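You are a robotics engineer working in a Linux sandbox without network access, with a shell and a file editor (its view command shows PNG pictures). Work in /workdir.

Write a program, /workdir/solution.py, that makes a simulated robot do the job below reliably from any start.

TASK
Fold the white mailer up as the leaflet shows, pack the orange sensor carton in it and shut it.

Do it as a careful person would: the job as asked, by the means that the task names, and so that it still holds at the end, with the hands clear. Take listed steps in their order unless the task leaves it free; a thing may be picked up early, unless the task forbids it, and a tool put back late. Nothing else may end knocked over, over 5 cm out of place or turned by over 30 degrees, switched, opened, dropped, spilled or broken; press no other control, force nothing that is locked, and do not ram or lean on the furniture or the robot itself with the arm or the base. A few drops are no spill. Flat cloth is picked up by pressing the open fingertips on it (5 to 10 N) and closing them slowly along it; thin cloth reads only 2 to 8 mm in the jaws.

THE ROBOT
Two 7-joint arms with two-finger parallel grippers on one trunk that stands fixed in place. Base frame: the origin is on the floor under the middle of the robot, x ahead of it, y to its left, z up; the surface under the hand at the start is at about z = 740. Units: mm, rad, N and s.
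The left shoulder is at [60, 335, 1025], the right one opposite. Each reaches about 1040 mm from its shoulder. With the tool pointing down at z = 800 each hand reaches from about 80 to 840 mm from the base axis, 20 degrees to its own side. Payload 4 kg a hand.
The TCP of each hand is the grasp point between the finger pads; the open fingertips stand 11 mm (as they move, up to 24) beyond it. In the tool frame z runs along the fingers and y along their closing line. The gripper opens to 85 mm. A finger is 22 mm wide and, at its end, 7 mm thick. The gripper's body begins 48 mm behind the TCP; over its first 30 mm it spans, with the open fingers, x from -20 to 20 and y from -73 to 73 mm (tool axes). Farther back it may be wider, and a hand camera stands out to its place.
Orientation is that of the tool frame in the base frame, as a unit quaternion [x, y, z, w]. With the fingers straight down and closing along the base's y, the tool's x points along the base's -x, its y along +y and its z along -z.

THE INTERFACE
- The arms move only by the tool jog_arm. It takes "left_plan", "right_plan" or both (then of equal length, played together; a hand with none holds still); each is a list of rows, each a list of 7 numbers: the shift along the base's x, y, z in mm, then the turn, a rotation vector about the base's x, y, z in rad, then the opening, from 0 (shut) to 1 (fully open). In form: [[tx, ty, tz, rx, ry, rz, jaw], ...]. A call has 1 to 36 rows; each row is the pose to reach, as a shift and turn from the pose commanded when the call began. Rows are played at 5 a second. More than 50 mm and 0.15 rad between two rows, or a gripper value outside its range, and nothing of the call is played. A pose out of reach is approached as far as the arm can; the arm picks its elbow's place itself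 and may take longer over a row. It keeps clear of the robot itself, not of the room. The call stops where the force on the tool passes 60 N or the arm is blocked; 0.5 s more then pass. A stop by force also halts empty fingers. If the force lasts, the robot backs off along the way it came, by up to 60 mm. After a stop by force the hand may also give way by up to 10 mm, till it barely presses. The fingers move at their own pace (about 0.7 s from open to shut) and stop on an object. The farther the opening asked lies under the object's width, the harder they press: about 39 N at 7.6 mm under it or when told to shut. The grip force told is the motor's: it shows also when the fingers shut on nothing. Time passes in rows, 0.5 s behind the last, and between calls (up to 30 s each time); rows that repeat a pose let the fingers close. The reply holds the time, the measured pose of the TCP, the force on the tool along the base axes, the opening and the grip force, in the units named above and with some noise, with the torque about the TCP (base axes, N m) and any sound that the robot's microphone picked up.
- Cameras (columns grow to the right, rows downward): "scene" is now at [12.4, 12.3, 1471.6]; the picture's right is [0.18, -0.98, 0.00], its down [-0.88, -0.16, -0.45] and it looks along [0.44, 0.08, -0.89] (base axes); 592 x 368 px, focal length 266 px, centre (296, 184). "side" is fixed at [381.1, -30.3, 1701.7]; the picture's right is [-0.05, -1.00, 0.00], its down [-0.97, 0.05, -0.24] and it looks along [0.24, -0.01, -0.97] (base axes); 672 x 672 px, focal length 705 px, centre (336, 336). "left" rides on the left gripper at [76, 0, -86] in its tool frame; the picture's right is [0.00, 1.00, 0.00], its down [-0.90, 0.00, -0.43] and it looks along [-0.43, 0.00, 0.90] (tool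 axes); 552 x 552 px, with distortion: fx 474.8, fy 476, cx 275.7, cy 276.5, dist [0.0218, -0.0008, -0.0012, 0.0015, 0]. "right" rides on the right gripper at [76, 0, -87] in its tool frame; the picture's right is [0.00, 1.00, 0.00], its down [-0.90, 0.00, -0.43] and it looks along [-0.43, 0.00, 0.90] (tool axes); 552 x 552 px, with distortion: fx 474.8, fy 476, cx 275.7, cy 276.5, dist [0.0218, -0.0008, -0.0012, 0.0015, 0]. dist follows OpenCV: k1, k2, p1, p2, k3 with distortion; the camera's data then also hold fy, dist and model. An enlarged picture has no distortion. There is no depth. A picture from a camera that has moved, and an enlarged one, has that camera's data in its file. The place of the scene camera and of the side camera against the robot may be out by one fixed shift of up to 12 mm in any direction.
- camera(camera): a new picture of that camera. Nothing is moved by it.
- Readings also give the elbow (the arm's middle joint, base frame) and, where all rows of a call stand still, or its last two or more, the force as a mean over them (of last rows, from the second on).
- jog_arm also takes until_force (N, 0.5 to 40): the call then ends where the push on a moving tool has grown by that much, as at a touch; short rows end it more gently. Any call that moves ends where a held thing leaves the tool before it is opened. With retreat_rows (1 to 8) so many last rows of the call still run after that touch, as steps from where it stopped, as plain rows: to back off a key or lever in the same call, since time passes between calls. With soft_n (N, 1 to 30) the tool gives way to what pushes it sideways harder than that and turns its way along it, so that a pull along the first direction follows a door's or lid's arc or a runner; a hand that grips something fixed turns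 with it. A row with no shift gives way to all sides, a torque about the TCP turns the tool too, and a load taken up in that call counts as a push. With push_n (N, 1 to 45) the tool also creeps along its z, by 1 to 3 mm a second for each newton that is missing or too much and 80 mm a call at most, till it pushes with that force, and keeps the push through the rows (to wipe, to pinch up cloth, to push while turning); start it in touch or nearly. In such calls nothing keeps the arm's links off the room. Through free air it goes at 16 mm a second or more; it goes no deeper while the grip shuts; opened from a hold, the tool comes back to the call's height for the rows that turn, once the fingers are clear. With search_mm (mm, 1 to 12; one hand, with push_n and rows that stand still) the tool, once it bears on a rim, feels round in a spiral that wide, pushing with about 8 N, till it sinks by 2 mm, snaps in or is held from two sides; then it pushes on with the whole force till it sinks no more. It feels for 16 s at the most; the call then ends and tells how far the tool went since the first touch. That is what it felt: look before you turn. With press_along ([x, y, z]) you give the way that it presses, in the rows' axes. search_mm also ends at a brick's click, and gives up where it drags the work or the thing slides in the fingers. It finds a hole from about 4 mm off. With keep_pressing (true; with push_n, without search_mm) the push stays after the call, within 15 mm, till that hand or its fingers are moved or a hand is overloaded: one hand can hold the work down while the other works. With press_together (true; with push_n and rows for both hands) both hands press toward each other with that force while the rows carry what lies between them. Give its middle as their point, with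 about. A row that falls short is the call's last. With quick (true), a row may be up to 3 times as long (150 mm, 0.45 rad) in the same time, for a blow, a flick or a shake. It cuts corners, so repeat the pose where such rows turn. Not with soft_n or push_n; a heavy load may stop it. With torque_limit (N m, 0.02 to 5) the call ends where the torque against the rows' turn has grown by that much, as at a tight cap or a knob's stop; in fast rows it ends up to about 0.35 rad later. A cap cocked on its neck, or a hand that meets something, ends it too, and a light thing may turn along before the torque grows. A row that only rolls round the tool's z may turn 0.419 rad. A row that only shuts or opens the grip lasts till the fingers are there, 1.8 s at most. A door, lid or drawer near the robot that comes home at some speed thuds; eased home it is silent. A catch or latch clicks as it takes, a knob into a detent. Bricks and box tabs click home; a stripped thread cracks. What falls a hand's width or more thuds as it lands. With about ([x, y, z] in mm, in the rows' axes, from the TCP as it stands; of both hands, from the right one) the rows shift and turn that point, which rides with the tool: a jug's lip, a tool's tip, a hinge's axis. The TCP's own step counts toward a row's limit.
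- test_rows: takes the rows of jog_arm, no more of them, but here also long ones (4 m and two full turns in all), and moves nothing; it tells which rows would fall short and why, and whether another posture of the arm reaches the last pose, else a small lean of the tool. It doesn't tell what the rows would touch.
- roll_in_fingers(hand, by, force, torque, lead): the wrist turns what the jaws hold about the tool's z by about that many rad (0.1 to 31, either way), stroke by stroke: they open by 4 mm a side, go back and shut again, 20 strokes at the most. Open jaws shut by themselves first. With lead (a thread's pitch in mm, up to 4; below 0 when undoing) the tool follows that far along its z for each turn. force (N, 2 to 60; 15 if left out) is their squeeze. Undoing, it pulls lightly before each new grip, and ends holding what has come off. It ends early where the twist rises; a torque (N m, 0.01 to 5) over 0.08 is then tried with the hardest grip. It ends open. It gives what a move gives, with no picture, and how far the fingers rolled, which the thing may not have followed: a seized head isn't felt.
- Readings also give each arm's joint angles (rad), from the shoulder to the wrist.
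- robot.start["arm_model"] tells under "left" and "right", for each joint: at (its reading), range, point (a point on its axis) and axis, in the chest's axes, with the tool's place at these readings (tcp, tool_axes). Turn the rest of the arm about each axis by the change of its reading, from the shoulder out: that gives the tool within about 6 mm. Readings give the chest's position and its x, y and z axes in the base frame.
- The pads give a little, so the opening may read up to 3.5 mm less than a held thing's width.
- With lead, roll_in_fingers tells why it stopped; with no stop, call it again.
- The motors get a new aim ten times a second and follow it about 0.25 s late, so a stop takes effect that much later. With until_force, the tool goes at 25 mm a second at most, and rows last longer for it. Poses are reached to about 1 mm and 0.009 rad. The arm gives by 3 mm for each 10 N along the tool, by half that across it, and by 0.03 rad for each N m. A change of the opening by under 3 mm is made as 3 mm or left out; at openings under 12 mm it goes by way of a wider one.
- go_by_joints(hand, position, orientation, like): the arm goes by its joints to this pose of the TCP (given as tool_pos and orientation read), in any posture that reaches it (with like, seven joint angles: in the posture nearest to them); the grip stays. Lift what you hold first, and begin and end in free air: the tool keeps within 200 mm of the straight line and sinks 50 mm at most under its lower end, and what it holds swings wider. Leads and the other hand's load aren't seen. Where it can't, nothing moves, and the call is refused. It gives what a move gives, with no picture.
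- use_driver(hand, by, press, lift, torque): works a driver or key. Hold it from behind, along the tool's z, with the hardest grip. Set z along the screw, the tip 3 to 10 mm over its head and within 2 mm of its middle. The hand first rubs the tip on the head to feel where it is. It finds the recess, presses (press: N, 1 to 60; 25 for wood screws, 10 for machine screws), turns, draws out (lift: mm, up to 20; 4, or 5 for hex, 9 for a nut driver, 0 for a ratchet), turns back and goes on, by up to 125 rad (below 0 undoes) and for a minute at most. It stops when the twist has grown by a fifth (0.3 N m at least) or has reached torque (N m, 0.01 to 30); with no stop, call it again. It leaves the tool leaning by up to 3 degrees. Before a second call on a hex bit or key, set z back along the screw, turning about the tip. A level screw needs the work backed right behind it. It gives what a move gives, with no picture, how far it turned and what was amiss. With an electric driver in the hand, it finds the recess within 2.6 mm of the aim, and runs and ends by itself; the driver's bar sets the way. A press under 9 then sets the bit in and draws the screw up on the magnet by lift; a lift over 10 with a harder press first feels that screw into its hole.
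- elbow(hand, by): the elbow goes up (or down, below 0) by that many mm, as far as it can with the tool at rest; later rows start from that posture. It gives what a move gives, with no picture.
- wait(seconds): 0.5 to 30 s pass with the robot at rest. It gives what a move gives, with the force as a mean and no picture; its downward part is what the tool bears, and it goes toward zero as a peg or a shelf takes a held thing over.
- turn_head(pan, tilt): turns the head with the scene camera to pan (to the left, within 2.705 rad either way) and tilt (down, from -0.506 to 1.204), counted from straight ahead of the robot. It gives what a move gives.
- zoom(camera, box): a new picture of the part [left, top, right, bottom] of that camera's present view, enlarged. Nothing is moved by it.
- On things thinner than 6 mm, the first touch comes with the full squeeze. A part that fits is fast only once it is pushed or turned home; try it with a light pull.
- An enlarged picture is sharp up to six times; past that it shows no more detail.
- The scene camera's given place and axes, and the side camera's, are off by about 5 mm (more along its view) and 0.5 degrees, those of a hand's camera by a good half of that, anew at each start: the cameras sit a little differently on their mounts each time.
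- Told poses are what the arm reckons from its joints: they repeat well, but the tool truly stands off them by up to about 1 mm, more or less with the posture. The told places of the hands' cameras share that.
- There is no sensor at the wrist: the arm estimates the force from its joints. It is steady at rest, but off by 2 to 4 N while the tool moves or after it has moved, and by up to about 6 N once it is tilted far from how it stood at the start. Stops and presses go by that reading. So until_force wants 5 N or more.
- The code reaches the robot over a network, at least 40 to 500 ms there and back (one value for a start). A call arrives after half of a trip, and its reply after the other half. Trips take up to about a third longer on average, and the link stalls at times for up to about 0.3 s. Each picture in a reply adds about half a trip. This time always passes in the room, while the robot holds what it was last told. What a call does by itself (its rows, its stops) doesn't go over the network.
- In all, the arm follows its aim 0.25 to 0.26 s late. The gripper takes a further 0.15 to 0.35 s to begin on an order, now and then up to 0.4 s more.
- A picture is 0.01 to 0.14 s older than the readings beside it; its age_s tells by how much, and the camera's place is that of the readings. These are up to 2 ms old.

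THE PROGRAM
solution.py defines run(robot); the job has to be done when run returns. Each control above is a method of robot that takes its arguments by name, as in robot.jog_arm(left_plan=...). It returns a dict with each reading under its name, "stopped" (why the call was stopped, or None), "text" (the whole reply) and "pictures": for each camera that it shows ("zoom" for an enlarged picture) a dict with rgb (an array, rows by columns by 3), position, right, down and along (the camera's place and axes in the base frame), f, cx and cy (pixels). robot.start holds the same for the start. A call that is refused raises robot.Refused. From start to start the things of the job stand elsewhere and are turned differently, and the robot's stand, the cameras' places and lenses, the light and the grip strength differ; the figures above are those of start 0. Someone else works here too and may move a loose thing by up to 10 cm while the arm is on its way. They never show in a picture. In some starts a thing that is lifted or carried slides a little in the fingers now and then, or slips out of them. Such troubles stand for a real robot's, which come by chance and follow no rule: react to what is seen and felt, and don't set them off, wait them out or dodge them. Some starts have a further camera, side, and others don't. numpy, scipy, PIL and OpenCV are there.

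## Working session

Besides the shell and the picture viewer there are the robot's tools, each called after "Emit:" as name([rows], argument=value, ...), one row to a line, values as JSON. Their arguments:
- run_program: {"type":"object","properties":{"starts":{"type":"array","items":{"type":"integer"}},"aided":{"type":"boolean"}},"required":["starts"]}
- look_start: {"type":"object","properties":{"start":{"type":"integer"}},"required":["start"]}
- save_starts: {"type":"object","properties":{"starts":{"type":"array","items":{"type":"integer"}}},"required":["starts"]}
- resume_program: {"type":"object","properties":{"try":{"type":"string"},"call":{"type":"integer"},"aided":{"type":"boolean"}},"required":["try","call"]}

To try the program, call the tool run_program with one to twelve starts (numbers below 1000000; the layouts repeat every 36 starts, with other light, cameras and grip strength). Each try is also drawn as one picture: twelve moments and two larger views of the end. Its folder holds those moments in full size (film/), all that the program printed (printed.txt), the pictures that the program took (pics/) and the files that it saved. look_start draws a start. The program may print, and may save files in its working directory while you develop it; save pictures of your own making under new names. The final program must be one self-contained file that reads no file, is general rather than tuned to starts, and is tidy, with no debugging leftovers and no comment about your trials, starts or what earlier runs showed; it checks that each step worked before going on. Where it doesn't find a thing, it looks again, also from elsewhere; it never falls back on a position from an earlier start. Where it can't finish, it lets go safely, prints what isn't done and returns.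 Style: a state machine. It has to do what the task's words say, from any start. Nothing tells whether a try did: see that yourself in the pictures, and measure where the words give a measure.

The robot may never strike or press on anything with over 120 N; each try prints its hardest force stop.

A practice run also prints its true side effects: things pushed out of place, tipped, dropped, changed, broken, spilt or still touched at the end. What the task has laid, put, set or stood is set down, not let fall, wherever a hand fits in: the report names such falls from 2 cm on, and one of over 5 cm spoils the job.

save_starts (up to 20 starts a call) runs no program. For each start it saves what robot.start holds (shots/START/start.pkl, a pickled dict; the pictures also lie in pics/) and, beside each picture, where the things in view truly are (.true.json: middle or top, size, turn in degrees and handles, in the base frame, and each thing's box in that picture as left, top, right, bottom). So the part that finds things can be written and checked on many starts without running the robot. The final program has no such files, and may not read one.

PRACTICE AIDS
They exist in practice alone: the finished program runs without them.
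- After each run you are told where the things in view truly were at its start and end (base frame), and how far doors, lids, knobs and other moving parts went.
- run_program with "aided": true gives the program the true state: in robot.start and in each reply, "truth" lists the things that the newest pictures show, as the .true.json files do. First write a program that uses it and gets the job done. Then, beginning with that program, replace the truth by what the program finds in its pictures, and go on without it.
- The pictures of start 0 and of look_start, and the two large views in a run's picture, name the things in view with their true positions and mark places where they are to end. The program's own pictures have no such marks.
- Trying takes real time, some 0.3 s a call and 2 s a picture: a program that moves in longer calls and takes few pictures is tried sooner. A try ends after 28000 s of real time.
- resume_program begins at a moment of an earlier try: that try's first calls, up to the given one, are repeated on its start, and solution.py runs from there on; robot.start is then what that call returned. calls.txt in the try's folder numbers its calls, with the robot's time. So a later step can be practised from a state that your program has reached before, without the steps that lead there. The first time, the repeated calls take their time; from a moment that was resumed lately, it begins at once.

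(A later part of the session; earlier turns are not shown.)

```bash
cd /workdir; cat src/h_job.py
```

```text
# ---------------------------------------------------------------- the job

class State(Enum):
    WITHDRAW = "take the hands clear"
    SURVEY = "find the mailer and the carton"
    INSPECT = "see how the mailer stands"
    PARK = "put the carton out of the way"
    LIFT = "lift a flap"
    STEER = "slide the mailer into reach"
    SWING = "raise the back wall"
    CREASE = "crease a wall till it stands"
    FOLD_EARS = "fold the ears in"
    RAISE_SIDE = "raise a side wall"
    LOCK_SIDE = "roll a side wall over into its slot"
    PACK = "pack the carton"
    BEND_FLAPS = "bend the wings and the tuck flap"
    SHUT = "shut the lid"


MOST_TRIES = 5
WALL = {-1: "front", 1: "back"}
LID_CHAIN = ["back", "lid", "tuck"]
WINGS = [("wing", s) for s in SIDES]


def ears(side):
    return [(f"{name} ear", side) for name in WALL.values()]


def side_chain(side):
    return [(name, side) for name in ("outer", "ridge", "inner")]


class Job:
    """Each state is a method. The next state is always the first whose result is not to be seen on the mailer."""

    def __init__(self, robot):
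        self.body = Body(robot)
        self.eyes = Eyes(self.body)
        self.mailer = self.carton = self.planner = self.stations = self.first_flap = self.from_busy = None
        self.holder = self.carrier = self.unsure = None
        self.hands_out, self.packed = True, False
        self.tries = Counter()

    def pending(self):
        """The states that remain, each with the part that it is about."""
        if self.hands_out:
            yield State.WITHDRAW, ()
        if self.stations is None:
            yield State.SURVEY, ()
            return
        if self.unsure is not None:
            yield State.INSPECT, ()
        mailer = self.mailer
        if self.packed and mailer["lid"] > 85:
            return
        if self.open_sides() and self.planner.parked_room(self.carton, self.from_busy) < 5:
            yield State.PARK, ()
        ears_in = [ear for side in SIDES for ear in ears(side) if mailer[ear] > 65]
        slack_walls = [wall for wall in (1, -1)
                       if not ears_in and mailer[WALL[wall]] < (81 if self.tries[State.CREASE, (wall,)] else 86)]
        station = 0 if slack_walls else 1
        if mailer.frame.offset(self.stations[station]) > 30:
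            if not self.grips():
                yield State.LIFT, (self.first_flap,)
            yield State.STEER, (station,)
        if mailer["front"] < 25:
            yield State.LIFT, ("front",)
        if mailer["back"] < 50:
            if sum(mailer[name] for name in LID_CHAIN) < 30:
                yield State.LIFT, ("tuck",)
            yield State.SWING, ()
        yield from ((State.CREASE, (wall,)) for wall in slack_walls)
        flat_sides = [side for side in self.open_sides() if mailer["outer", side] < 30]
        yield from ((State.FOLD_EARS, (side,)) for side in flat_sides if not set(ears(side)) <= set(ears_in))
        yield from ((State.RAISE_SIDE, (side,)) for side in flat_sides)
        yield from ((State.LOCK_SIDE, (side,)) for side in self.open_sides())
        if not self.packed:
            yield State.PACK, ()
        if min(mailer[wing] for wing in WINGS) < 80 or mailer["tuck"] < 35:
            yield State.BEND_FLAPS, ()
        yield State.SHUT, ()

    def enter(self, state, part):
        if state not in (State.WITHDRAW, State.INSPECT):
            self.hands_out, self.unsure = True, {}
        getattr(self, state.name.lower())(*part)
        if state in (State.WITHDRAW, State.INSPECT):
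            del self.tries[state, part]

    # ------------------------------------------------------------ means

    def open_sides(self):
        """The sides whose wall doesn't stand, or whose tab has not been heard to click home."""
        return [side for earlier, side in enumerate((RIGHT, LEFT))
                if self.mailer["outer", side] < 75 or self.body.clicks <= earlier]

    def grips(self):
        """The flaps that stand up far enough to steer the mailer by."""
        names = ["front", "tuck"] if self.mailer["back"] < 5 else ["front"]
        return [name for name in names if self.mailer[name] > 33]

    def room(self, carrying=False):
        """A function that tells how far balls are from the things on the table."""
        if self.planner is None:
            return lambda balls: over_table(balls) - 150
        cloud = self.mailer.cloud()
        things = np.c_[cloud, np.full(len(cloud), CARTON[0] / 2 if carrying else 0)]
        if carrying:
            things = np.r_[things[cloud[:, 2] > TABLE_Z + 10], [(0, 0, 0, 0)]]
        elif not self.packed:
            things = np.r_[things, carton_balls(self.carton)]
        return lambda balls: min(ball_gap(balls, things), self.planner.table.room(balls) - 35 * carrying,
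                                 over_table(balls))

    def travel(self, side, pose):
        self.body.travel({side: pose}, self.room(carrying=self.carrier == side))

    def expect(self, bends):
        """Notes hinges that are about to be bent, so that they are measured afterwards."""
        self.unsure = {name: self.mailer[name] for name in bends} | self.unsure
        self.mailer = self.mailer.bent(bends)

    def look(self, *hinges):
        self.mailer = self.eyes.glance(self.mailer, hinges)

    def poses(self, stance, *keys):
        return [stance.pose(self.mailer.frame, *key) for key in keys]

    def move(self, stance, *keys, step=30):
        self.body.go(stance.side, self.poses(stance, *keys), step)

    def creep(self, stance, *keys, step=8):
        """Moves through the keys, and lets arm and fingers come to rest at each."""
        for key in keys:
            self.move(stance, key, key, step=step)

    def approach(self, stance, *key):
        self.travel(stance.side, stance.pose(self.mailer.frame, *(key or stance.keys[0])))

    def check_grip(self, side, thickness, what, slack=3.5):
        if not -2 < self.body.width(side) - thickness < slack:
            raise Setback(f"the fingers don't have {what}")

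    def choose(self, workers, holders):
        _, worker, holder = self.planner.pair(self.mailer.frame, workers, holders)
        if worker is None:
            raise Setback("the hands can't get at the mailer")
        return worker, holder

    def hold_down(self, holder, force):
        self.approach(holder)
        self.look()
        self.holder = holder.side
        self.move(holder, (12,), (2,), step=25)
        self.body.bear_down(holder.side, force)
        self.look()

    def hold_front_wall(self, holder, depth):
        self.approach(holder)
        self.look()
        self.holder = holder.side
        self.move(holder, (70, 30), (depth, 30), (depth, 12), (depth,), (depth,), step=20)
        self.check_grip(holder.side, CARD, "the front wall")
        self.body.bear_down(holder.side, 22)
        self.look()

    def gripping(self, side):
        return self.carrier == side or (self.body.holds(side) and self.body.width(side) < 30)

    def let_go(self, side):
        """Eases off, opens if something is between the fingers, and backs out along them."""
        body = self.body
        body.settle(side)
        way = [raised(body.aim[side], 7)]
        if self.gripping(side):
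            way += [way[0]._replace(jaw=min(body.width(side) + 25, FULL_OPENING))] * 3
        way += [raised(way[-1], 10)]
        self.carrier = None if self.carrier == side else self.carrier
        body.go(side, way + [way[-1]._replace(at=way[-1].at - way[-1].axes[:, 2] * 80)])

    def pick_carton(self, side, camera):
        before = self.carton
        for rise in (70, 230):
            self.travel(side, grasp_pose(before, camera, rise, 70))
            if carton := self.eyes.carton(self.mailer, before, side):
                break
        self.carton = carton or before
        if rise > 70 or carton.frame.offset(before.frame) > 30:
            raise Setback("the carton is no longer where it was")
        self.body.go(side, [grasp_pose(self.carton, camera, rise, 70) for rise in (25, 0)], 20)
        self.body.go(side, [grasp_pose(self.carton, camera, 0)] * 2)
        self.check_grip(side, self.carton.size[1], "the carton")
        self.carrier = side
        self.body.go(side, [grasp_pose(self.carton, camera, 15)])
        self.check_grip(side, self.carton.size[1], "the carton")

    def put_carton(self, side, camera, place, floor=0):
        """Sets the carried carton down from just above its place."""
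        width = place.size[1]
        self.check_grip(side, width, "the carton any more")
        self.body.go(side, [grasp_pose(place, camera, floor + 7)], 12)
        self.body.go(side, [grasp_pose(place, camera, floor)], 4)
        self.check_grip(side, width, "the carton any more")
        self.body.go(side, [grasp_pose(place, camera, rise, width + 8) for rise in (floor, floor, floor + 57)], 15)
        self.carton, self.carrier = place, None

    def drag_up(self, name, lifter):
        """Breaks a flat flap's crease: the fingers push against its edge and take it up by friction."""
        flap, body = FLAPS[name], self.body
        self.approach(lifter)
        self.move(lifter, (flap.length + 5, 0, 8))
        self.move(lifter, (flap.length + 4, 0), step=5)
        idle, depth = body.read(lifter.side, "ft_force"), 7
        self.expect({name: 45})
        for angle in (0, 0, 0, 4, 7):
            self.move(lifter, (flap.length - depth, angle), step=5)
            push = (body.read(lifter.side, "ft_force") - idle) @ self.mailer.frame.turn @ flap.out
            depth = min(depth + np.clip((0.94 * flap.push - push) * 0.6, 0, 5), 22)
        arc = [(flap.length - depth * np.interp(angle, (30, 60, 90), (1, 0.8, 0.6)), angle) for angle in range(10, 91, 5)]
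        self.move(lifter, *arc, step=6)
        self.move(lifter, (flap.length + 15, 90), step=8)

    def fold_ear(self, wall, side):
        folder, ear = ear_folder(wall, side), (f"{WALL[wall]} ear", side)
        self.approach(folder, 150, 96, 12, 30)
        self.move(folder, (150, 96, 12), (114, 96), (114, 80), step=20)
        self.expect({ear: 90, WALL[wall]: self.mailer[WALL[wall]]})
        self.move(folder, (114, 50), (111, 35), (102, 27, 35), (94, 25, 38), (85, 27, 36), step=8)
        self.move(folder, (78, 29, 30), (70, 31, 24), (62, 33, 21), step=6)
        self.move(folder, (57, 42, 11), (57, 48, 4), (57, 48, 4), step=6)
        self.move(folder, (57, 40, 13), (60, 33, 20), (72, 27, 27), (90, 26), (150, 26), step=8)

    def pinch_wing(self, side):
        """Sweeps a wing round and pinches it flat against the lid, which the hand then holds."""
        folder = wing_folder(side)
        self.approach(folder)
        self.move(folder, (106, 75), step=20)
        self.expect({("wing", side): 103, "lid": 0})
        self.move(folder, (106, 50), (102, 36), (92, 29), (77, 26), step=8)
        self.move(folder, (66, 27, 27), (54, 33, 21), step=6)
        self.move(folder, (49, 42, 11), (49, 48, 4), (49, 48, 4), step=6)
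        self.check_grip(side, 2 * CARD + 1, "the wing and the lid")

    def free_wing(self, side):
        self.move(wing_folder(side), (49, 40, 15), (52, 33, 23), (64, 27, 30), (82, 26, 34), (150, 26, 34), step=12)

    # ------------------------------------------------------------ states

    def withdraw(self):
        body = self.body
        if self.carrier is not None:
            body.settle(self.carrier)
            aim = body.aim[self.carrier]
            body.go(self.carrier, [raised(aim, TABLE_Z + 30 - aim.at[2])], 8, until_force=8)
        for side in sorted(SIDES, key=lambda s: s == self.holder):
            if self.planner and (self.gripping(side) or self.room()(hand_balls(body.pose(side))) < 12):
                self.let_go(side)
        self.holder = None
        body.travel({side: rest_pose(side) for side in SIDES}, self.room())
        self.hands_out = False

    def survey(self):
        body, eyes = self.body, self.eyes
        self.planner = None
        self.mailer, self.carton = eyes.things()
        self.planner = Planner(body.arms, Table(eyes.view(eyes.TABLE), self.mailer, self.carton))
        side, poses = self.planner.viewpoints(self.mailer)
        hand_views = []
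        for pose in poses:
            self.travel(side, pose)
            hand_views.append(eyes.hand_view(side))
        self.withdraw()
        self.mailer = eyes.calibrate(self.mailer, hand_views)
        self.carton = eyes.carton(self.mailer, self.carton) or self.carton
        self.planner = planner = Planner(body.arms, Table(eyes.view(eyes.TABLE), self.mailer, self.carton))
        first = planner.wall_station()
        second = planner.side_station(first)
        self.first_flap = planner.first_flap(self.mailer, first)
        self.from_busy = planner.busy_area(self.mailer, self.first_flap, first, second)
        self.stations = first, second

    def inspect(self):
        self.mailer = self.eyes.mailer(self.mailer, self.unsure)
        if not self.packed and (carton := self.eyes.carton(self.mailer, self.carton)):
            inside = np.abs(self.mailer.frame.from_base(carton.frame.origin)[:2]) < (40, 30)
            self.carton, self.packed = carton, inside.all() and not self.open_sides()
        self.unsure = None

    def park(self):
        place = self.planner.parking(self.carton, self.from_busy)
        _, side, camera = self.planner.grasp([self.carton, place])
        self.pick_carton(side, camera)
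        self.travel(side, grasp_pose(place, camera, 15))
        self.put_carton(side, camera, place)

    def lift(self, name):
        worker, holder = self.choose(*lift_stances(name))
        self.hold_down(holder, 35)
        self.drag_up(name, worker)

    def steer(self, station):
        carton = None if self.packed else self.carton
        steering = self.planner.steering(self.mailer, self.grips(), self.stations[station], carton)
        if steering is None:
            raise Setback("no hand can steer the mailer")
        name, pincher, frames = steering
        length, bend, foot = FLAPS[name].length, self.mailer[name], 19

        def astride(angle, z, spare=0):
            """The fingers at the flap's foot and at its edge, when it stands at this angle."""
            return (length + foot) / 2 * cosd(angle), z, (length - foot) * abs(cosd(angle)) + PINCH + spare

        angles, low = np.arange(bend, 85, 13), foot * sind(bend) + 1.5
        self.approach(pincher, *astride(bend, low + 70, 26))
        self.look()
        self.expect({name: max(bend, 47)})
        self.move(pincher, astride(bend, low, 26), step=20)
        self.creep(pincher, *[astride(angle, low) for angle in angles], (0, low), (0, low))
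        self.check_grip(pincher.side, CARD, "the flap", 7)
        high = self.body.pose(pincher.side).at[2] - pincher.pose(frames[0], 0, 0).at[2] + 1
        self.move(pincher, (0, high))
        self.body.go(pincher.side, [pincher.pose(frame, 0, high) for frame in frames[1:]], 20)
        self.mailer = self.mailer.moved(frames[-1])
        self.creep(pincher, *[astride(angle, high) for angle in angles[::-1]], astride(bend, high, 26))
        self.move(pincher, astride(bend, high + 70, 26))

    def swing(self):
        swinger, holder = self.choose(*swing_stances())
        self.hold_down(holder, 30)
        start = max(self.mailer["back"], 0)
        self.approach(swinger, start, 70, 85, 18)
        self.move(swinger, (start, 70, 40, 18), (start, 70, 18, 18), (start, 20, 18, -8), (start, 10, 18, -2),
                  (start,), (start,), step=10)
        self.check_grip(swinger.side, CARD, "the tuck flap")
        self.expect({"back": 78, "lid": 9, "tuck": -3, "front": self.mailer["front"]})
        with suppress(OutOfReach):  # creasing makes up for a swing that ends early
            self.move(swinger, *[(angle,) for angle in range(5, 156, 5) if angle > start], step=14)
        self.body.wait(6)
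        _, y, z = self.mailer.frame.from_base(self.body.pose(swinger.side).at)
        self.move(swinger, *[(angle,) for angle in range(145, 84, -15) if angle < deg(np.arctan2(z - 42, y - 51.5))])
        self.move(swinger, *[(85, 50)] * 3, (85, 50, 70))

    def crease(self, wall):
        """Card springs back, so a wall is folded far over and held there."""
        def on_wall(angle):
            return 51.5 + 44 * cosd(angle) + 1.5 * sind(angle), 1.5 + 44 * sind(angle) - 1.5 * cosd(angle)

        pusher, holder = self.choose(*push_stances(wall))
        self.hold_down(holder, 30)
        outside = (wall * self.mailer.frame.from_base(self.mailer.cloud())[:, 1]).max() + 40
        high, farthest = pusher.keys[0][1], 159 - wall + 2 * self.tries[State.CREASE, (wall,)]
        start = min(self.mailer[WALL[wall]], 60)
        self.approach(pusher, outside, high)
        self.move(pusher, (outside, min(on_wall(start)[1], 34)))
        self.expect({name: self.mailer[name] for name in ["front"] + LID_CHAIN})
        self.expect({WALL[wall]: 91} | {(f"{WALL[wall]} ear", side): -20 for side in SIDES})
        self.move(pusher, *map(on_wall, np.linspace(start, 135, 8)), step=10)
        self.move(pusher, *map(on_wall, (145, 152, 157, farthest)), step=3)
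        self.body.wait(11)
        self.move(pusher, *map(on_wall, (150, 135, 120, 105, 90)), step=15)
        self.move(pusher, (outside, 45), (outside, high))

    def fold_ears(self, side):
        _, holder = self.choose(*ear_stances(side))
        self.hold_down(holder, 25)
        for wall in WALL:
            if self.mailer[f"{WALL[wall]} ear", side] < 65:
                self.fold_ear(wall, side)

    def raise_side(self, side):
        def on_arc(angle, opening=PINCH, depth=20, out=0):
            return 59.5 * cosd(angle) - 58.5 + out, 1.5 + 59.5 * sind(angle) + depth, opening

        name = ("inner", side)
        self.hold_down(floor_holder(-side), 28)
        if roll(self.mailer, side) < 25:
            self.drag_up(name, lifter(name, side))
        fingers, start = pincher(name, side, -side, vec(0, -12, 0)), max(self.mailer["outer", side], 0)
        self.approach(fingers, *on_arc(start, 78, 85, 27))
        self.move(fingers, on_arc(start, 78, 45, 27), on_arc(start, 78, 9, 27), on_arc(start, 50, 12, 11),
                  on_arc(start, 24, 20, -8), on_arc(start, 10, 20, -3), *[on_arc(start, PINCH, 20, -0.5)] * 2, step=10)
        self.check_grip(side, CARD, "the side wall")
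        self.expect({("outer", side): 46, ("ridge", side): 0, name: 27})
        self.move(fingers, *[on_arc(angle) for angle in range(10, 91, 10) if angle > start], step=8)
        self.body.wait(3)
        self.move(fingers, on_arc(70), on_arc(50), *[on_arc(50, 44, 20, 8)] * 3, on_arc(50, 44, 75, 8))

    def lock_side(self, side):
        presser, roller = ridge_presser(side), wall_roller(side)
        self.hold_front_wall(wall_holder(-side), 32)
        if roll(self.mailer, side) < 60:
            self.approach(presser)
            self.move(presser, (185, 84), (125, 84), (100, 68), (88, 67))
            self.expect(dict(zip(side_chain(side), (52, 55, 27))))
            self.creep(presser, (85, 63), (81, 58), (78, 53), (78, 48))
            self.body.wait(6)
            self.move(presser, (82, 58), (95, 70), (140, 90), (170, 130), step=12)
        high = np.interp(roll(self.mailer, side), (82, 110), (76, 63))
        unlocked = {name: self.mailer[name] for name in side_chain(side)}
        self.approach(roller)
        self.move(roller, (160, 62))
        self.expect(dict(zip(side_chain(side), (90, 92, 87))))
        self.move(roller, (125, high - 2), (100, high + 2), (80, high), (65, high / 2 + 30), (58, 56), (58, 45), step=8)
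        self.creep(roller, (58, 44, 53), (57, 43, 45), (56, 42, 38), (56, 26, 38), (61, 22, 30), (71, 21, 20),
                   (77, 22, 14), (80, 24, 10, 0), (86, 24, 10, 0), (86, 22, 14), (86, 12, 14))
        self.move(roller, (83, 15, 14), (70, 22, 30), (70, 22, 30), (70, 90, 30))
        self.approach(presser, 82, 95)
        self.move(presser, (82, 64))
        self.move(presser, (82, 48), step=4)
        self.move(presser, (82, 110))
        if side in self.open_sides():
            self.expect(unlocked)
            raise Setback("the tab did not click home")
        self.unsure = {("outer", side): unlocked["outer", side]}

    def pack(self):
        nearer = LEFT if self.mailer.frame.from_base(self.carton.frame.origin)[0] < 0 else RIGHT
        room, side, camera = self.planner.grasp([self.carton], [nearer])
        if room < 0:
            _, side, camera = self.planner.grasp([self.carton])
        self.hold_front_wall(wall_holder(-side, 51, 58), 45)
        frame = self.mailer.frame

        def place(x, y):
            return self.carton._replace(frame=Frame(*frame.to_base((side * x, y, 0))[:2], frame.yaw))

        self.pick_carton(side, camera)
        x, y, _ = frame.from_base(self.carton.frame.origin)
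        if side * x < 150:
            self.travel(side, grasp_pose(place(175, min(y, 130)), side, 15))
        self.travel(side, grasp_pose(place(170, -45), side, 15))
        self.check_grip(side, self.carton.size[1], "the carton any more")
        self.expect({"lid": -2, "tuck": -11})
        self.body.go(side, [grasp_pose(place(x, -45), side, 72) for x in (170, 10)])
        self.body.go(side, [grasp_pose(place(10, -1), side, 68)], 12)
        self.put_carton(side, side, place(10, -1), CARD)
        self.body.go(side, [grasp_pose(place(10, -50), side, rise, self.carton.size[1] + 8) for rise in (70, 100)], 15)

    def bend_flaps(self):
        first = min(SIDES, key=lambda side: self.mailer["wing", side] > 40)
        if self.mailer["wing", first] > 40:
            self.hold_front_wall(wall_holder(-first), 32)
            self.pinch_wing(first)
            self.let_go(-first)
            self.pinch_wing(-first)
        else:
            fingers = wing_folder(first)
            self.approach(fingers, 160, 25, 54)
            self.look("lid")
            self.move(fingers, (52, 25, 54), (52, 44, 15), *[(52, 50, PINCH)] * 2, step=15)
            self.check_grip(first, CARD, "the lid")
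            self.pinch_wing(-first)
            self.move(fingers, *[(52, 32, 40)] * 3, (150, 32, 40), step=20)
            self.pinch_wing(first)
        self.holder = first
        self.free_wing(-first)
        bender = tuck_bender(-first)
        self.approach(bender)
        self.expect({"tuck": 52})
        arc = [on_tuck(0, angle, 36)[1:] + (3.5 * cosd(min(angle, 90)), 0) for angle in (0, 15, 30, 45, 60, 75, 90, 108)]
        self.move(bender, (90, 188), arc[0])
        self.move(bender, *arc, step=6)
        self.move(bender, arc[-2], arc[-3], (25, 225), step=15)
        self.free_wing(first)

    def shut(self):
        """The tuck flap is bent well under while the lid comes down, so that it slips in behind the front wall."""
        shutter = lid_shutter(RIGHT)
        self.hold_down(ridge_holder(LEFT), 25)
        start = self.mailer["lid"]
        way = [on_tuck(max(lid, min(start + 3 * i - 5, 58)), tuck, 28)[1:] + (3.5, 0) for i, (lid, tuck) in enumerate(
            [(-5, 20), (3, 55), (6, 70), (12, 85), (25, 98), (40, 112), (50, 122), (58, 126), (65, 124)])]
        self.approach(shutter, way[0][0], 220)
        self.move(shutter, way[0])
        self.expect({"lid": 91, "tuck": 89} | {wing: 103 for wing in WINGS})
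        self.creep(shutter, *way[1:])
        self.creep(shutter, (-40, 68), (-46, 65, 65), (-54, 61, 70), (-56, 56, 70), (-56, 53, 70), step=4)
        self.body.wait(6)
        self.move(shutter, (-56, 64, 70), step=4)
        self.move(shutter, (-56, 220, 70))


def run(robot):
    job = Job(robot)
    while pending := list(job.pending()):
        state, part = pending[0]
        job.tries[state, part] += 1
        if job.tries[state, part] > MOST_TRIES:
            print("Not done:", "; ".join(dict.fromkeys(state.value for state, _ in pending)))
            return
        try:
            job.enter(state, part)
        except Setback as setback:
            print(f"Setback while trying to {state.value}: {setback}")
    print("The carton is packed and the mailer is shut.")
```

```bash
cd /workdir; cat src/e_vision.py src/e_watch.py
```

```text
# ---------------------------------------------------------------- pictures

TALLEST = 275.0  # nothing on the table is higher than the leaflet
WOOD_TO_CARD = 0.43  # how much lower log(red / blue) is on white card than on the wood
CARD_SHADES = np.float32([(-20, 25, 80), (-110, 10, 110)]).T  # colour mixes in which lit card and shaded card stand out


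def sample(image, pixels):
    u, v = np.float32(pixels - 0.5).reshape(-1, pixels.shape[-2], 2).transpose(2, 0, 1)
    values = cv2.remap(image, u, v, cv2.INTER_LINEAR, borderMode=cv2.BORDER_REPLICATE)
    return values.reshape(pixels.shape[:-1] + image.shape[2:])


class Camera:
    """A pinhole camera; fix is the shift and turn of its mount against what the robot tells, in the mount's axes."""

    def __init__(self, picture, fix=np.zeros(6), mount=np.eye(3)):
        self.picture, self.mount = picture, mount
        self.eye = np.array(picture["position"]) + mount @ fix[:3]
        self.axes = rot(mount @ fix[3:]) @ np.array([picture["right"], picture["down"], picture["along"]]).T
        self.focal = vec(picture["f"], picture.get("fy", picture["f"]))
        self.centre = vec(picture["cx"], picture["cy"])
        self.size = vec(*picture["rgb"].shape[1::-1])

    def project(self, points):
        local = (points - self.eye) @ self.axes
        x, y = np.moveaxis(local[..., :2] / np.maximum(local[..., 2:], 1), -1, 0)
        k1, k2, p1, p2, k3 = self.picture.get("dist", np.zeros(5))
        r2 = np.minimum(x * x + y * y, 2)
        radial = 1 + r2 * (k1 + r2 * (k2 + r2 * k3))
        bent = [x * radial + 2 * p1 * x * y + p2 * (r2 + 2 * x * x), y * radial + p1 * (r2 + 2 * y * y) + 2 * p2 * x * y]
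        return np.stack(bent, -1) * self.focal + self.centre

    def rays(self, pixels):
        plane = (pixels - self.centre) / self.focal
        k1 = self.picture.get("dist", np.zeros(5))[0]
        plane = plane / (1 + k1 * (plane ** 2).sum(-1, keepdims=True))
        return np.concatenate([plane, np.ones_like(plane[..., :1])], -1) @ self.axes.T

    def scale(self, point):
        """Pixels to the mm at this point."""
        return self.focal[0] / ((point - self.eye) @ self.axes[:, 2])


class View:
    """A picture, made ready for finding card in it; balls cover what of the robot may be in the way."""

    def __init__(self, camera, balls):
        self.camera = camera
        rgb = camera.picture["rgb"].astype(np.float32)
        self.rgb = cv2.GaussianBlur(rgb, (0, 0), 1.0) + 4
        clear = np.ones(rgb.shape[:2], np.uint8)
        for ball in balls:
            way = ball[:3] - camera.eye
            depth, distance = way @ camera.axes[:, 2], np.linalg.norm(way)
            if depth > ball[3] * 1.2 and depth > 0.4 * distance:
                radius = camera.focal[0] * (ball[3] + 2) / depth * (distance / depth) ** 0.5
                cv2.circle(clear, np.int32(camera.project(ball[:3])), int(radius) + 1, 0, -1)
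        self.clear = clear.astype(np.float32)
        warmth = np.log(self.rgb[..., 0] / self.rgb[..., 2])
        lit = (clear > 0) & (self.rgb.mean(2) > 40)
        if lit.mean() < 0.05:
            raise Setback("the picture is dark or blocked")
        wood = lit & (np.abs(warmth - np.percentile(warmth[lit], 88)) < 0.2)
        self.wood_colour = np.median(self.rgb[wood], 0)
        self.warmth = warmth - np.median(warmth[wood])
        self.shades = cv2.GaussianBlur(rgb / self.wood_colour @ CARD_SHADES, (0, 0), 0.7)
        self.light = self.rgb.mean(2) / self.wood_colour.mean()
        white = np.clip((-self.warmth / WOOD_TO_CARD - 0.25) * 2.5, 0, 1) * np.clip((self.light - 0.25) * 5, 0, 1)
        self.cardness = (2 * white - 1) * self.clear

    def sees(self, pixels):
        inside = ((pixels > 1) & (pixels < self.camera.size - 1)).all(-1)
        return inside & (sample(self.clear, pixels) > 0.99)

    def on_table(self, image, points):
        """The image's values at points in space, and 0 where the picture doesn't reach."""
        pixels = self.camera.project(points)
        return sample(image, pixels) * ((pixels > 0) & (pixels < self.camera.size)).all(-1)

    def silhouette(self, mailer):
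        mask = np.zeros(self.clear.shape, np.uint8)
        for face in mailer.faces():
            cv2.fillPoly(mask, [np.int32((self.camera.project(face) - 0.5) * 16)], 1, shift=4)
        return mask

    def rims(self, mailer):
        """Where the picture should turn from a face of the card to a dark cut edge or to the table.

        Returns the numbers of those rim points' panels, their flat places, their pixels and the normals there.
        """
        camera = self.camera
        middle = mailer.place(RIM_PANEL, RIM_PLACE + EZ * CARD / 2)
        to_eye = np.einsum("nij,ni->nj", mailer.turns[RIM_PANEL], unit(camera.eye - middle))
        cut_shows = RIM_CUT & ((to_eye * RIM_OUTWARD).sum(1) > 0.25)
        near, far = (RIM_PLACE + np.outer(which, EZ * CARD) for which in (to_eye[:, 2] > 0, to_eye[:, 2] <= 0))
        at_near, at_far, along, outside = camera.project(mailer.place(RIM_PANEL, np.array([
            near, far, near + np.cross(EZ, RIM_OUTWARD), np.where(cut_shows[:, None], far, near) + RIM_OUTWARD])))
        normals = unit((along - at_near)[:, ::-1] * (1, -1) + 1e-9)
        normals *= np.where(((outside - at_near) * normals).sum(1) < 0, -1, 1)[:, None]
        depth = (middle - camera.eye) @ camera.axes[:, 2]
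        before, beyond = (mailer.first_hit(camera.eye, camera.rays(pixels)) - depth for pixels in (
            at_near - 1.5 * normals, np.where(cut_shows[:, None], at_far, at_near) + 2.5 * normals))
        cut_shows &= (before > -3) & (beyond > -3)
        outline = (np.abs(before) < 8) & (np.abs(to_eye[:, 2]) > 0.15) & np.isinf(beyond)
        shown = np.r_[outline | (cut_shows & np.isfinite(before)), cut_shows & np.isfinite(beyond)]
        pixels, normals = np.r_[at_near, at_far], np.r_[normals, -normals]
        shown &= self.sees(pixels - normals * 3) & self.sees(pixels + normals * 3)
        return np.tile(RIM_PANEL, 2)[shown], np.r_[near, far][shown], pixels[shown], normals[shown]

    def support(self, mailer, reach):
        """For each rim point in view, how clearly the picture shows it within reach, from -1 to 1."""
        _, _, pixels, normals = self.rims(mailer)
        if not len(pixels):
            return np.zeros(0)
        offsets, drop = self.drops(pixels, normals, reach)
        return 2 * np.clip((drop - 0.1) / 0.2, 0, 1) * (1 - 0.4 * (offsets / (reach + 1)) ** 2) - 1

    def drops(self, pixels, normals, reach):
        """How far along each normal, within reach, the picture turns darker most clearly, and by what share."""
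        offsets = np.arange(-reach - 1.5, reach + 1.6, 0.5)
        profile = sample(self.shades, pixels[:, None] + normals[:, None] * offsets[:, None])
        drop = (profile[:, :-4] - profile[:, 4:]) / (np.maximum(profile[:, :-4], profile[:, 4:]).clip(0) + (10, 35))
        slope, offsets = profile[:, 1:-3] - profile[:, 3:-1], offsets[2:-2]
        peak = (slope[:, 1:-1] >= slope[:, :-2]) & (slope[:, 1:-1] > slope[:, 2:])
        nearness = 1 - 0.5 * (offsets[1:-1, None] / (reach + 0.5)) ** 2
        merit = (peak * np.minimum(drop[:, 1:-1], (0.35, 0.3)) * nearness).reshape(len(pixels), -1)
        (step, shade), rows = np.divmod(merit.argmax(1) + 2, 2), np.arange(len(pixels))
        a, b, c = (slope[rows, step + k, shade] for k in (-1, 0, 1))
        between = np.clip(0.5 * (a - c) / np.minimum(a - 2 * b + c, -1e-6), -1, 1)
        return offsets[step] + 0.5 * between, np.where(merit.max(1) > 0, drop[rows, step, shade], 0)


def fit_rims(views, build, spread, reaches):
    """Finds the parameters with which the mailer's rims lie on the pictures' edges.

    build(parameters) gives the mailer and a camera for each view; spread is how far each parameter may be from 0.
    Returns the parameters, their standard errors, and the share of the rim points that found their edge.
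    """
    values, nudges = np.zeros(len(spread)), np.diag(spread * 1e-3)
    for reach in reaches:
        mailer, cameras = build(values)
        matches = []
        for view, camera in zip(views, cameras):
            view.camera = camera
            panels, flat, pixels, normals = view.rims(mailer)
            if len(panels) < 12:
                raise Setback("too little of the mailer is in view")
            scale = camera.scale(mailer.frame.origin)
            offsets, drop = view.drops(pixels, normals, max(1.5, round(reach * scale)))
            matches.append((panels, flat, pixels + normals * offsets[:, None], normals / scale, drop))
        strength = np.clip((np.concatenate([match[-1] for match in matches]) - 0.08) / 0.15, 0, 1)

        def misses(parameters):
            model, eyes = build(parameters)
            return np.concatenate([((eye.project(model.place(panel, flat)) - found) * across).sum(1)
                                   for eye, (panel, flat, found, across, _) in zip(eyes, matches)])

        miss = misses(values)
        jacobian = np.stack([(misses(values + nudge) - miss) / nudge.sum() for nudge in nudges], 1)
        for _ in range(4):
            weight = strength / (1 + (miss / (0.3 * reach)) ** 2) ** 2
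            normal = (jacobian.T * weight) @ jacobian + np.diag(spread ** -2.0)
            step = -np.linalg.solve(normal, jacobian.T @ (weight * miss) + values / spread ** 2)
            values, miss = values + step, miss + jacobian @ step
    return values, np.sqrt(np.diag(np.linalg.inv(normal))), np.mean((strength > 0.3) & (np.abs(miss) < 1.2))


def table_grid(low, high, cell):
    x, y = np.meshgrid(np.arange(low[0], high[0], cell), np.arange(low[1], high[1], cell), indexing="ij")
    return np.stack([x, y, np.full(x.shape, TABLE_Z)], -1)


def search_mailer(view, mailer, yaws, cell=4.0):
    """The frames at which the mailer's silhouette suits the picture best, the best first."""
    grid = table_grid((-40, -800), (1200, 800), cell)
    seen = view.on_table(view.cardness, grid).astype(np.float32)
    eye, origin = view.camera.eye, mailer.frame.origin
    size, found = int(720 / cell), []
    for yaw in yaws:
        shape = np.zeros((size, size), np.uint8)
        for face in mailer.moved(Frame(*origin[:2], yaw)).faces():
            shadow = eye + (face - eye) * (eye[2] - TABLE_Z) / (eye[2] - face[:, 2:])
            cv2.fillPoly(shape, [np.int32(((shadow - origin)[:, 1::-1] / cell + size // 2) * 16)], 1, shift=4)
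        around = cv2.dilate(shape, np.ones((9, 9), np.uint8)) - shape
        pattern = np.float32(shape / shape.sum() - around / around.sum())
        score = cv2.filter2D(seen, -1, pattern, borderType=cv2.BORDER_CONSTANT)
        best = np.unravel_index(score.argmax(), score.shape)
        found.append((score[best] / 2, Frame(*grid[best][:2], yaw)))
    return max(found, key=lambda entry: entry[0])


def fit_frame(view, mailer, reaches):
    def build(values):
        return mailer.moved(Frame(*(mailer.frame.place + values))), [view.camera]

    return build(fit_rims([view], build, vec(30, 30, 0.1), reaches)[0])[0]


def fit_bends(view, mailer, reaches, shift, loose=()):
    """Fits the frame and the hinges that are bent; also returns the share of the rim points that found their edge."""
    hinges = [name for name in HINGES if abs(mailer[name]) + abs(mailer[PANELS[name].parent]) > 3 or name in loose]

    def build(values):
        bends = {name: mailer[name] + change for name, change in zip(hinges, values[3:])}
        return Mailer(Frame(*(mailer.frame.place + values[:3])), mailer.bends | bends), [view.camera]

    spread = np.r_[shift, shift, shift / 150, [8 if name in loose else 2 for name in hinges]]
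    values, _, share = fit_rims([view], build, spread, reaches)
    return build(values)[0], share


def scan_hinge(view, mailer, name):
    """The mailer with this hinge at the angle that the picture bears out best."""
    def bent(angle):
        if name[0] != "inner":
            return mailer.bent({name: angle})
        ridge = np.interp(angle, (25, 82, 125, 180), (0, 55, 55, 92))
        return mailer.bent({("ridge", name[1]): ridge, name: angle - ridge})

    now = roll(mailer, name[1]) if name[0] == "inner" else mailer[name]
    low, high = BEND_RANGES[name if name in BEND_RANGES else name[0]]
    best = max(np.r_[now, np.arange(low, high + 1, 4)],
               key=lambda angle: view.support(bent(angle), 3.5).sum() - 0.02 * abs(angle - now))
    return bent(max(best + np.arange(-3, 4), key=lambda angle: view.support(bent(angle), 1.5).sum()))


def fit_mailer(view, starts, hinges):
    """The mailer near one of these that suits the picture best, with the named hinges at any angle, and its share."""
    fits = []
    for mailer in starts:
        mailer = fit_frame(view, mailer, (12, 8, 5, 3))
        for name in sorted(hinges, key=HINGES.index):
            mailer = scan_hinge(view, mailer, name)
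        fits.append(fit_bends(view, mailer, (9, 6, 4, 3, 2, 2), 10, hinges))
    return max(fits, key=lambda fit: view.support(fit[0], 1.5).sum() + 4 * (fit is fits[0]))


def fit_mounts(scene, hand_views, mailer):
    """Fits the flat blank and the mounts of the scene camera and of one hand's camera to all views at once."""
    views = [scene] + hand_views
    told = [view.camera for view in views]

    def build(values):
        fixes = [values[3:9]] + [values[9:]] * len(hand_views)
        return (mailer.moved(Frame(*(mailer.frame.place + values[:3]))),
                [Camera(camera.picture, fix, camera.mount) for camera, fix in zip(told, fixes)])

    spread = np.r_[30, 30, 0.1, [10] * 3, [0.01] * 3, [3] * 3, [0.005] * 3]
    values, _, share = fit_rims(views, build, spread, (24, 16, 12, 8, 5, 3, 2, 2))
    return values[3:9], build(values)[0], share


Carton = namedtuple("Carton", "frame size")


def carton_faces(camera, carton, lift):
    """The pixel outlines of the carton's silhouette and top."""
    corners = vec(*[(x, y, z) for z in (0, 1) for x in (-0.5, 0.5) for y in (-0.5, 0.5)]) * carton.size + EZ * lift
    pixels = np.int32((camera.project(carton.frame.to_base(corners)) - 0.5) * 16)
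    return cv2.convexHull(pixels), cv2.convexHull(pixels[4:])


def orangeness(view):
    redness = np.log(view.rgb[..., 0] / view.rgb[..., 1]) - np.log(view.wood_colour[0] / view.wood_colour[1])
    return np.clip((view.warmth - 0.2) * 4, 0, 1) * np.clip((redness - 0.12) * 6, 0, 1) * view.clear


def spot_carton(view, near):
    """Roughly where the orange patch is that looks most like a part of the carton, or None."""
    count, _, stats, middles = cv2.connectedComponentsWithStats(np.uint8(orangeness(view) > 0.5))
    best = (0, None)
    for area, pixel in zip(stats[1:count, cv2.CC_STAT_AREA], middles[1:]):
        ray = view.camera.rays(pixel + 0.5)
        point = view.camera.eye + ray * (TABLE_Z + CARTON[2] / 2 - view.camera.eye[2]) / ray[2]
        area = area / view.camera.scale(point) ** 2
        merit = min(area, 900) / (100 + np.linalg.norm(point - near))
        if 200 < area < 9000 and merit > best[0]:
            best = (merit, point)
    return best[1]


def fit_carton(view, mailer, near):
    """The carton's pose near this point, lying flat or on its long side, and how well it fits (at best 1)."""
    camera, orange = view.camera, orangeness(view)
    white = np.maximum(view.cardness, 0)
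    behind = cv2.dilate(view.silhouette(mailer), np.ones((5, 5), np.uint8))
    on_side = np.float32((2 * orange - 1) * view.clear)
    on_top = np.float32(on_side + white * np.where(behind, 1.1, 1.8) * (1 - orange))
    middle = np.int32(camera.size // 2)

    def match(size, place, yaw, reach):
        carton = Carton(Frame(*place[:2], yaw), size)
        anchor = camera.project(carton.frame.to_base(EZ * size[2] / 2))
        shift = middle - np.int32(anchor)
        whole, top = (cv2.fillConvexPoly(np.zeros_like(on_top), face + shift * 16, 1, shift=4)
                      for face in carton_faces(camera, carton, 0))
        x, y, w, h = cv2.boundingRect(np.uint8(whole))
        kernel_anchor = (int(middle[0] - x), int(middle[1] - y))
        score = sum(cv2.filter2D(evidence, -1, pattern[y:y + h, x:x + w], anchor=kernel_anchor,
                                 borderType=cv2.BORDER_CONSTANT)
                    for evidence, pattern in ((on_top, top), (on_side, whole - top)))
        window = cv2.circle(np.zeros(score.shape, np.uint8), np.int32(anchor), int(reach * camera.scale(place)), 1, -1)
        _, peak, _, pixel = cv2.minMaxLoc(score, window)
        ray = camera.rays(anchor + pixel - np.int32(anchor))
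        point = camera.eye + ray * (TABLE_Z + size[2] / 2 - camera.eye[2]) / ray[2]
        return peak, size, point, yaw

    best = max((match(size, near, yaw, 65) for size in (CARTON, CARTON[[0, 2, 1]])
                for yaw in rad(np.arange(0, 180, 10))), key=lambda entry: entry[0])
    for step in (4, 2, 1, 0.5):
        best = max((match(size, best[2], best[3] + rad(step * k), 8) for k in (-1, 0, 1)
                    for size in ((CARTON, CARTON[[0, 2, 1]]) if step > 2 else (best[1],))), key=lambda entry: entry[0])
    carton = Carton(Frame(*best[2][:2], best[3]), best[1])
    whole, top = (cv2.fillConvexPoly(np.zeros_like(on_top), face, 1, shift=4) for face in carton_faces(camera, carton, 0))
    covered = (np.maximum(orange, white * top) * whole).sum() / ((view.clear + 0.02) * whole).sum()
    return carton, covered * min(1, (orange * whole).sum() / (0.06 * whole.sum()))


class Table:
    """Distances over the table's plane: to its edge, to anything that lies on it, and to anything tall."""

    CELL, LOW, HIGH = 4.0, vec(0, -700), vec(1100, 700)

    def __init__(self, view, mailer, carton):
        grid = table_grid(self.LOW, self.HIGH, self.CELL)
        known = view.silhouette(mailer)
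        cv2.fillConvexPoly(known, carton_faces(view.camera, carton, 0)[0], 1, shift=4)
        known = cv2.dilate(known, np.ones((7, 7), np.uint8)) | (view.clear == 0)
        known = view.on_table(np.float32(known), grid) > 0
        red, green = (np.log(view.rgb[..., i] / view.wood_colour[i]) for i in (0, 1))
        woody = (view.warmth > -0.17) & (view.light > 0.45) & (np.abs(red - green + 0.03) < 0.14)
        wood = self.opened((view.on_table(np.float32(woody), grid) > 0.5) & ~known, 20)
        cord = cv2.morphologyEx(view.warmth, cv2.MORPH_BLACKHAT, np.ones((9, 9), np.uint8)) > 0.15
        _, labels = cv2.connectedComponents(np.uint8(wood | known))
        wood &= labels == labels[self.cells(mailer.frame.origin)]
        top = cv2.fillConvexPoly(np.zeros(wood.shape, np.uint8), cv2.convexHull(cv2.findNonZero(np.uint8(wood))), 1)
        self.inside = self.distance(top == 0) - self.distance(top > 0)
        free = ~known & (self.inside > 10)
        other = free & (view.on_table(np.float32(~woody), grid) > 0.5)
        tall = other & (self.distance(self.opened(other, 28)) < 24)
        self.eye = view.camera.eye
        foot = ((self.eye[:2] - self.LOW) / self.CELL)[::-1]
        for factor in 1 + 0.02 * 2.0 ** np.arange(5):
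            stretch = cv2.getRotationMatrix2D(foot, 0, factor)
            tall |= cv2.warpAffine(np.uint8(tall), stretch, tall.shape[::-1]) > 0
        self.from_tall = self.distance(tall)
        self.from_things = self.distance(tall | (free & (view.on_table(np.float32(cord), grid) > 0.3)))

    def opened(self, mask, width):
        return cv2.morphologyEx(np.uint8(mask), cv2.MORPH_OPEN, np.ones((int(width / self.CELL),) * 2, np.uint8)) > 0

    def distance(self, mask):
        return np.minimum(cv2.distanceTransform(np.uint8(~mask), cv2.DIST_L2, 5) * self.CELL, 500)

    def cells(self, points):
        cell = np.clip(np.round((points[..., :2] - self.LOW) / self.CELL), 0, (self.HIGH - self.LOW) // self.CELL - 1)
        return cell[..., 0].astype(int), cell[..., 1].astype(int)

    def room(self, balls):
        """How far these balls are from the leaflet, which leans away from the robot."""
        height = balls[:, 2] - TABLE_Z
        below = balls[:, :2] + unit(self.eye[:2] - balls[:, :2]) * 0.35 * np.maximum(height, 0)[:, None]
        return (np.hypot(self.from_tall[self.cells(below)], np.maximum(height - TALLEST, 0)) - balls[:, 3]).min()


class Eyes:
    """Finds the mailer and the carton, mostly with the head's camera."""

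    TILT = 1.02
    TABLE = vec((150, 0, TABLE_Z), (1050, 0, TABLE_Z), (520, -540, TABLE_Z), (520, 540, TABLE_Z))

    def __init__(self, body):
        self.body, self.wide, self.fix = body, None, np.zeros(6)

    def turn(self, pan):
        self.body.call("turn_head", pan=pan, tilt=self.TILT)
        self.wide = Camera(self.body.call("camera", camera="scene")["pictures"]["scene"])

    def view(self, points, border=0):
        """An enlarged view of these points and a border in mm."""
        pixels = self.wide.project(points)
        border *= self.wide.scale(points.mean(0))
        low = np.clip(pixels.min(0) - border, 0, self.wide.size - 40)
        high = np.clip(pixels.max(0) + border, low + 30, self.wide.size)
        picture = self.body.call("zoom", camera="scene", box=[int(v) for v in (*low, *high)])["pictures"]["zoom"]
        return View(Camera(picture, self.fix), np.r_[self.body.balls(LEFT), self.body.balls(RIGHT)])

    def hand_view(self, side):
        pose = self.body.pose(side)
        picture = self.body.call("camera", camera=HAND[side])["pictures"][HAND[side]]
        return View(Camera(picture, mount=pose.axes), hand_balls(pose)[FINGER_BALLS])

    def things(self):
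        """The flat blank and the carton, wherever they lie."""
        for pan in (0, 0.35, -0.35):
            self.turn(pan)
            score, frame = search_mailer(self.view(self.TABLE), Mailer(Frame(500, 0, 0)), rad(np.arange(0, 360, 6)))
            if score > 0.4:
                blank = fit_frame(self.view(Mailer(frame).cloud(), 25), Mailer(frame), (16, 12, 8, 5, 4))
                if carton := self.carton(blank, None):
                    return blank, carton
        raise Setback("the flat mailer and the carton are not both to be seen")

    def calibrate(self, blank, hand_views):
        """Finds how the head's camera really sits, from the blank as this and a hand's camera show it."""
        view = self.view(blank.cloud(), 25)
        if fit_frame(view, blank, (16, 12, 8, 5, 4)).frame.offset(blank.frame) > 4:
            raise Setback("the mailer was moved while it was measured")
        fix, blank, share = fit_mounts(view, hand_views, blank)
        if share < 0.7:
            raise Setback("the cameras disagree about the mailer")
        self.fix = fix
        return blank

    def mailer(self, expected, other):
        """The mailer as it is now, wherever it was put; other holds the angles that its hinges may have instead."""
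        shapes = [expected] + [expected.bent(other)] * bool(other)
        hinges = [name for name in other if name[0] != "ridge"]

        def fit(frame, names):
            view = self.view(np.concatenate([shape.moved(frame).cloud() for shape in shapes]), 40)
            return fit_mailer(view, [shape.moved(frame) for shape in shapes], names)

        def attempts():
            yield expected.frame, hinges
            view, yaws = self.view(self.TABLE), expected.frame.yaw + rad(np.arange(-60, 61, 3))
            frame = max((search_mailer(view, shape, yaws) for shape in shapes), key=lambda entry: entry[0])[1]
            yield frame, hinges
            yield frame, [name for name in HINGES if name[0] != "ridge"]

        best = (None, 0)
        for number, attempt in enumerate(attempts()):
            with suppress(Setback):
                found, share = fit(*attempt)
                best = (found, share) if share > best[1] + 0.03 else best
            if best[1] > (0.72, 0.66, 0.6)[number]:
                return best[0]
        raise Setback("the mailer is not to be made out")

    def glance(self, expected, hinges):
        """The mailer's exact place while a hand is at it; the named hinges may have given a little."""
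        view = self.view(expected.cloud(), 40)
        if len(view.rims(expected)[0]) < 40:
            return expected
        found, share = fit_bends(view, expected, (10, 6, 4, 3, 2), 6, hinges)
        if share < 0.55:
            raise Setback("the mailer is no longer where it was")
        return found

    def carton(self, mailer, last, side=None):
        """The carton, or None; it is sought where it was last, then all over the view of the head or of this hand."""
        known = (last or mailer).frame
        hand_view = side and self.hand_view(side)
        for anywhere in (False, True)[last is None:]:
            near = spot_carton(hand_view or self.view(self.TABLE), known.origin) if anywhere else known.origin
            if near is None:
                continue
            carton, quality = fit_carton(hand_view or self.view(near[None], 110), mailer, near)
            if quality > 0.75:
                yaw = known.yaw + wrap(2 * (carton.frame.yaw - known.yaw)) / 2
                return carton._replace(frame=Frame(*carton.frame.origin[:2], yaw))
        return None
```

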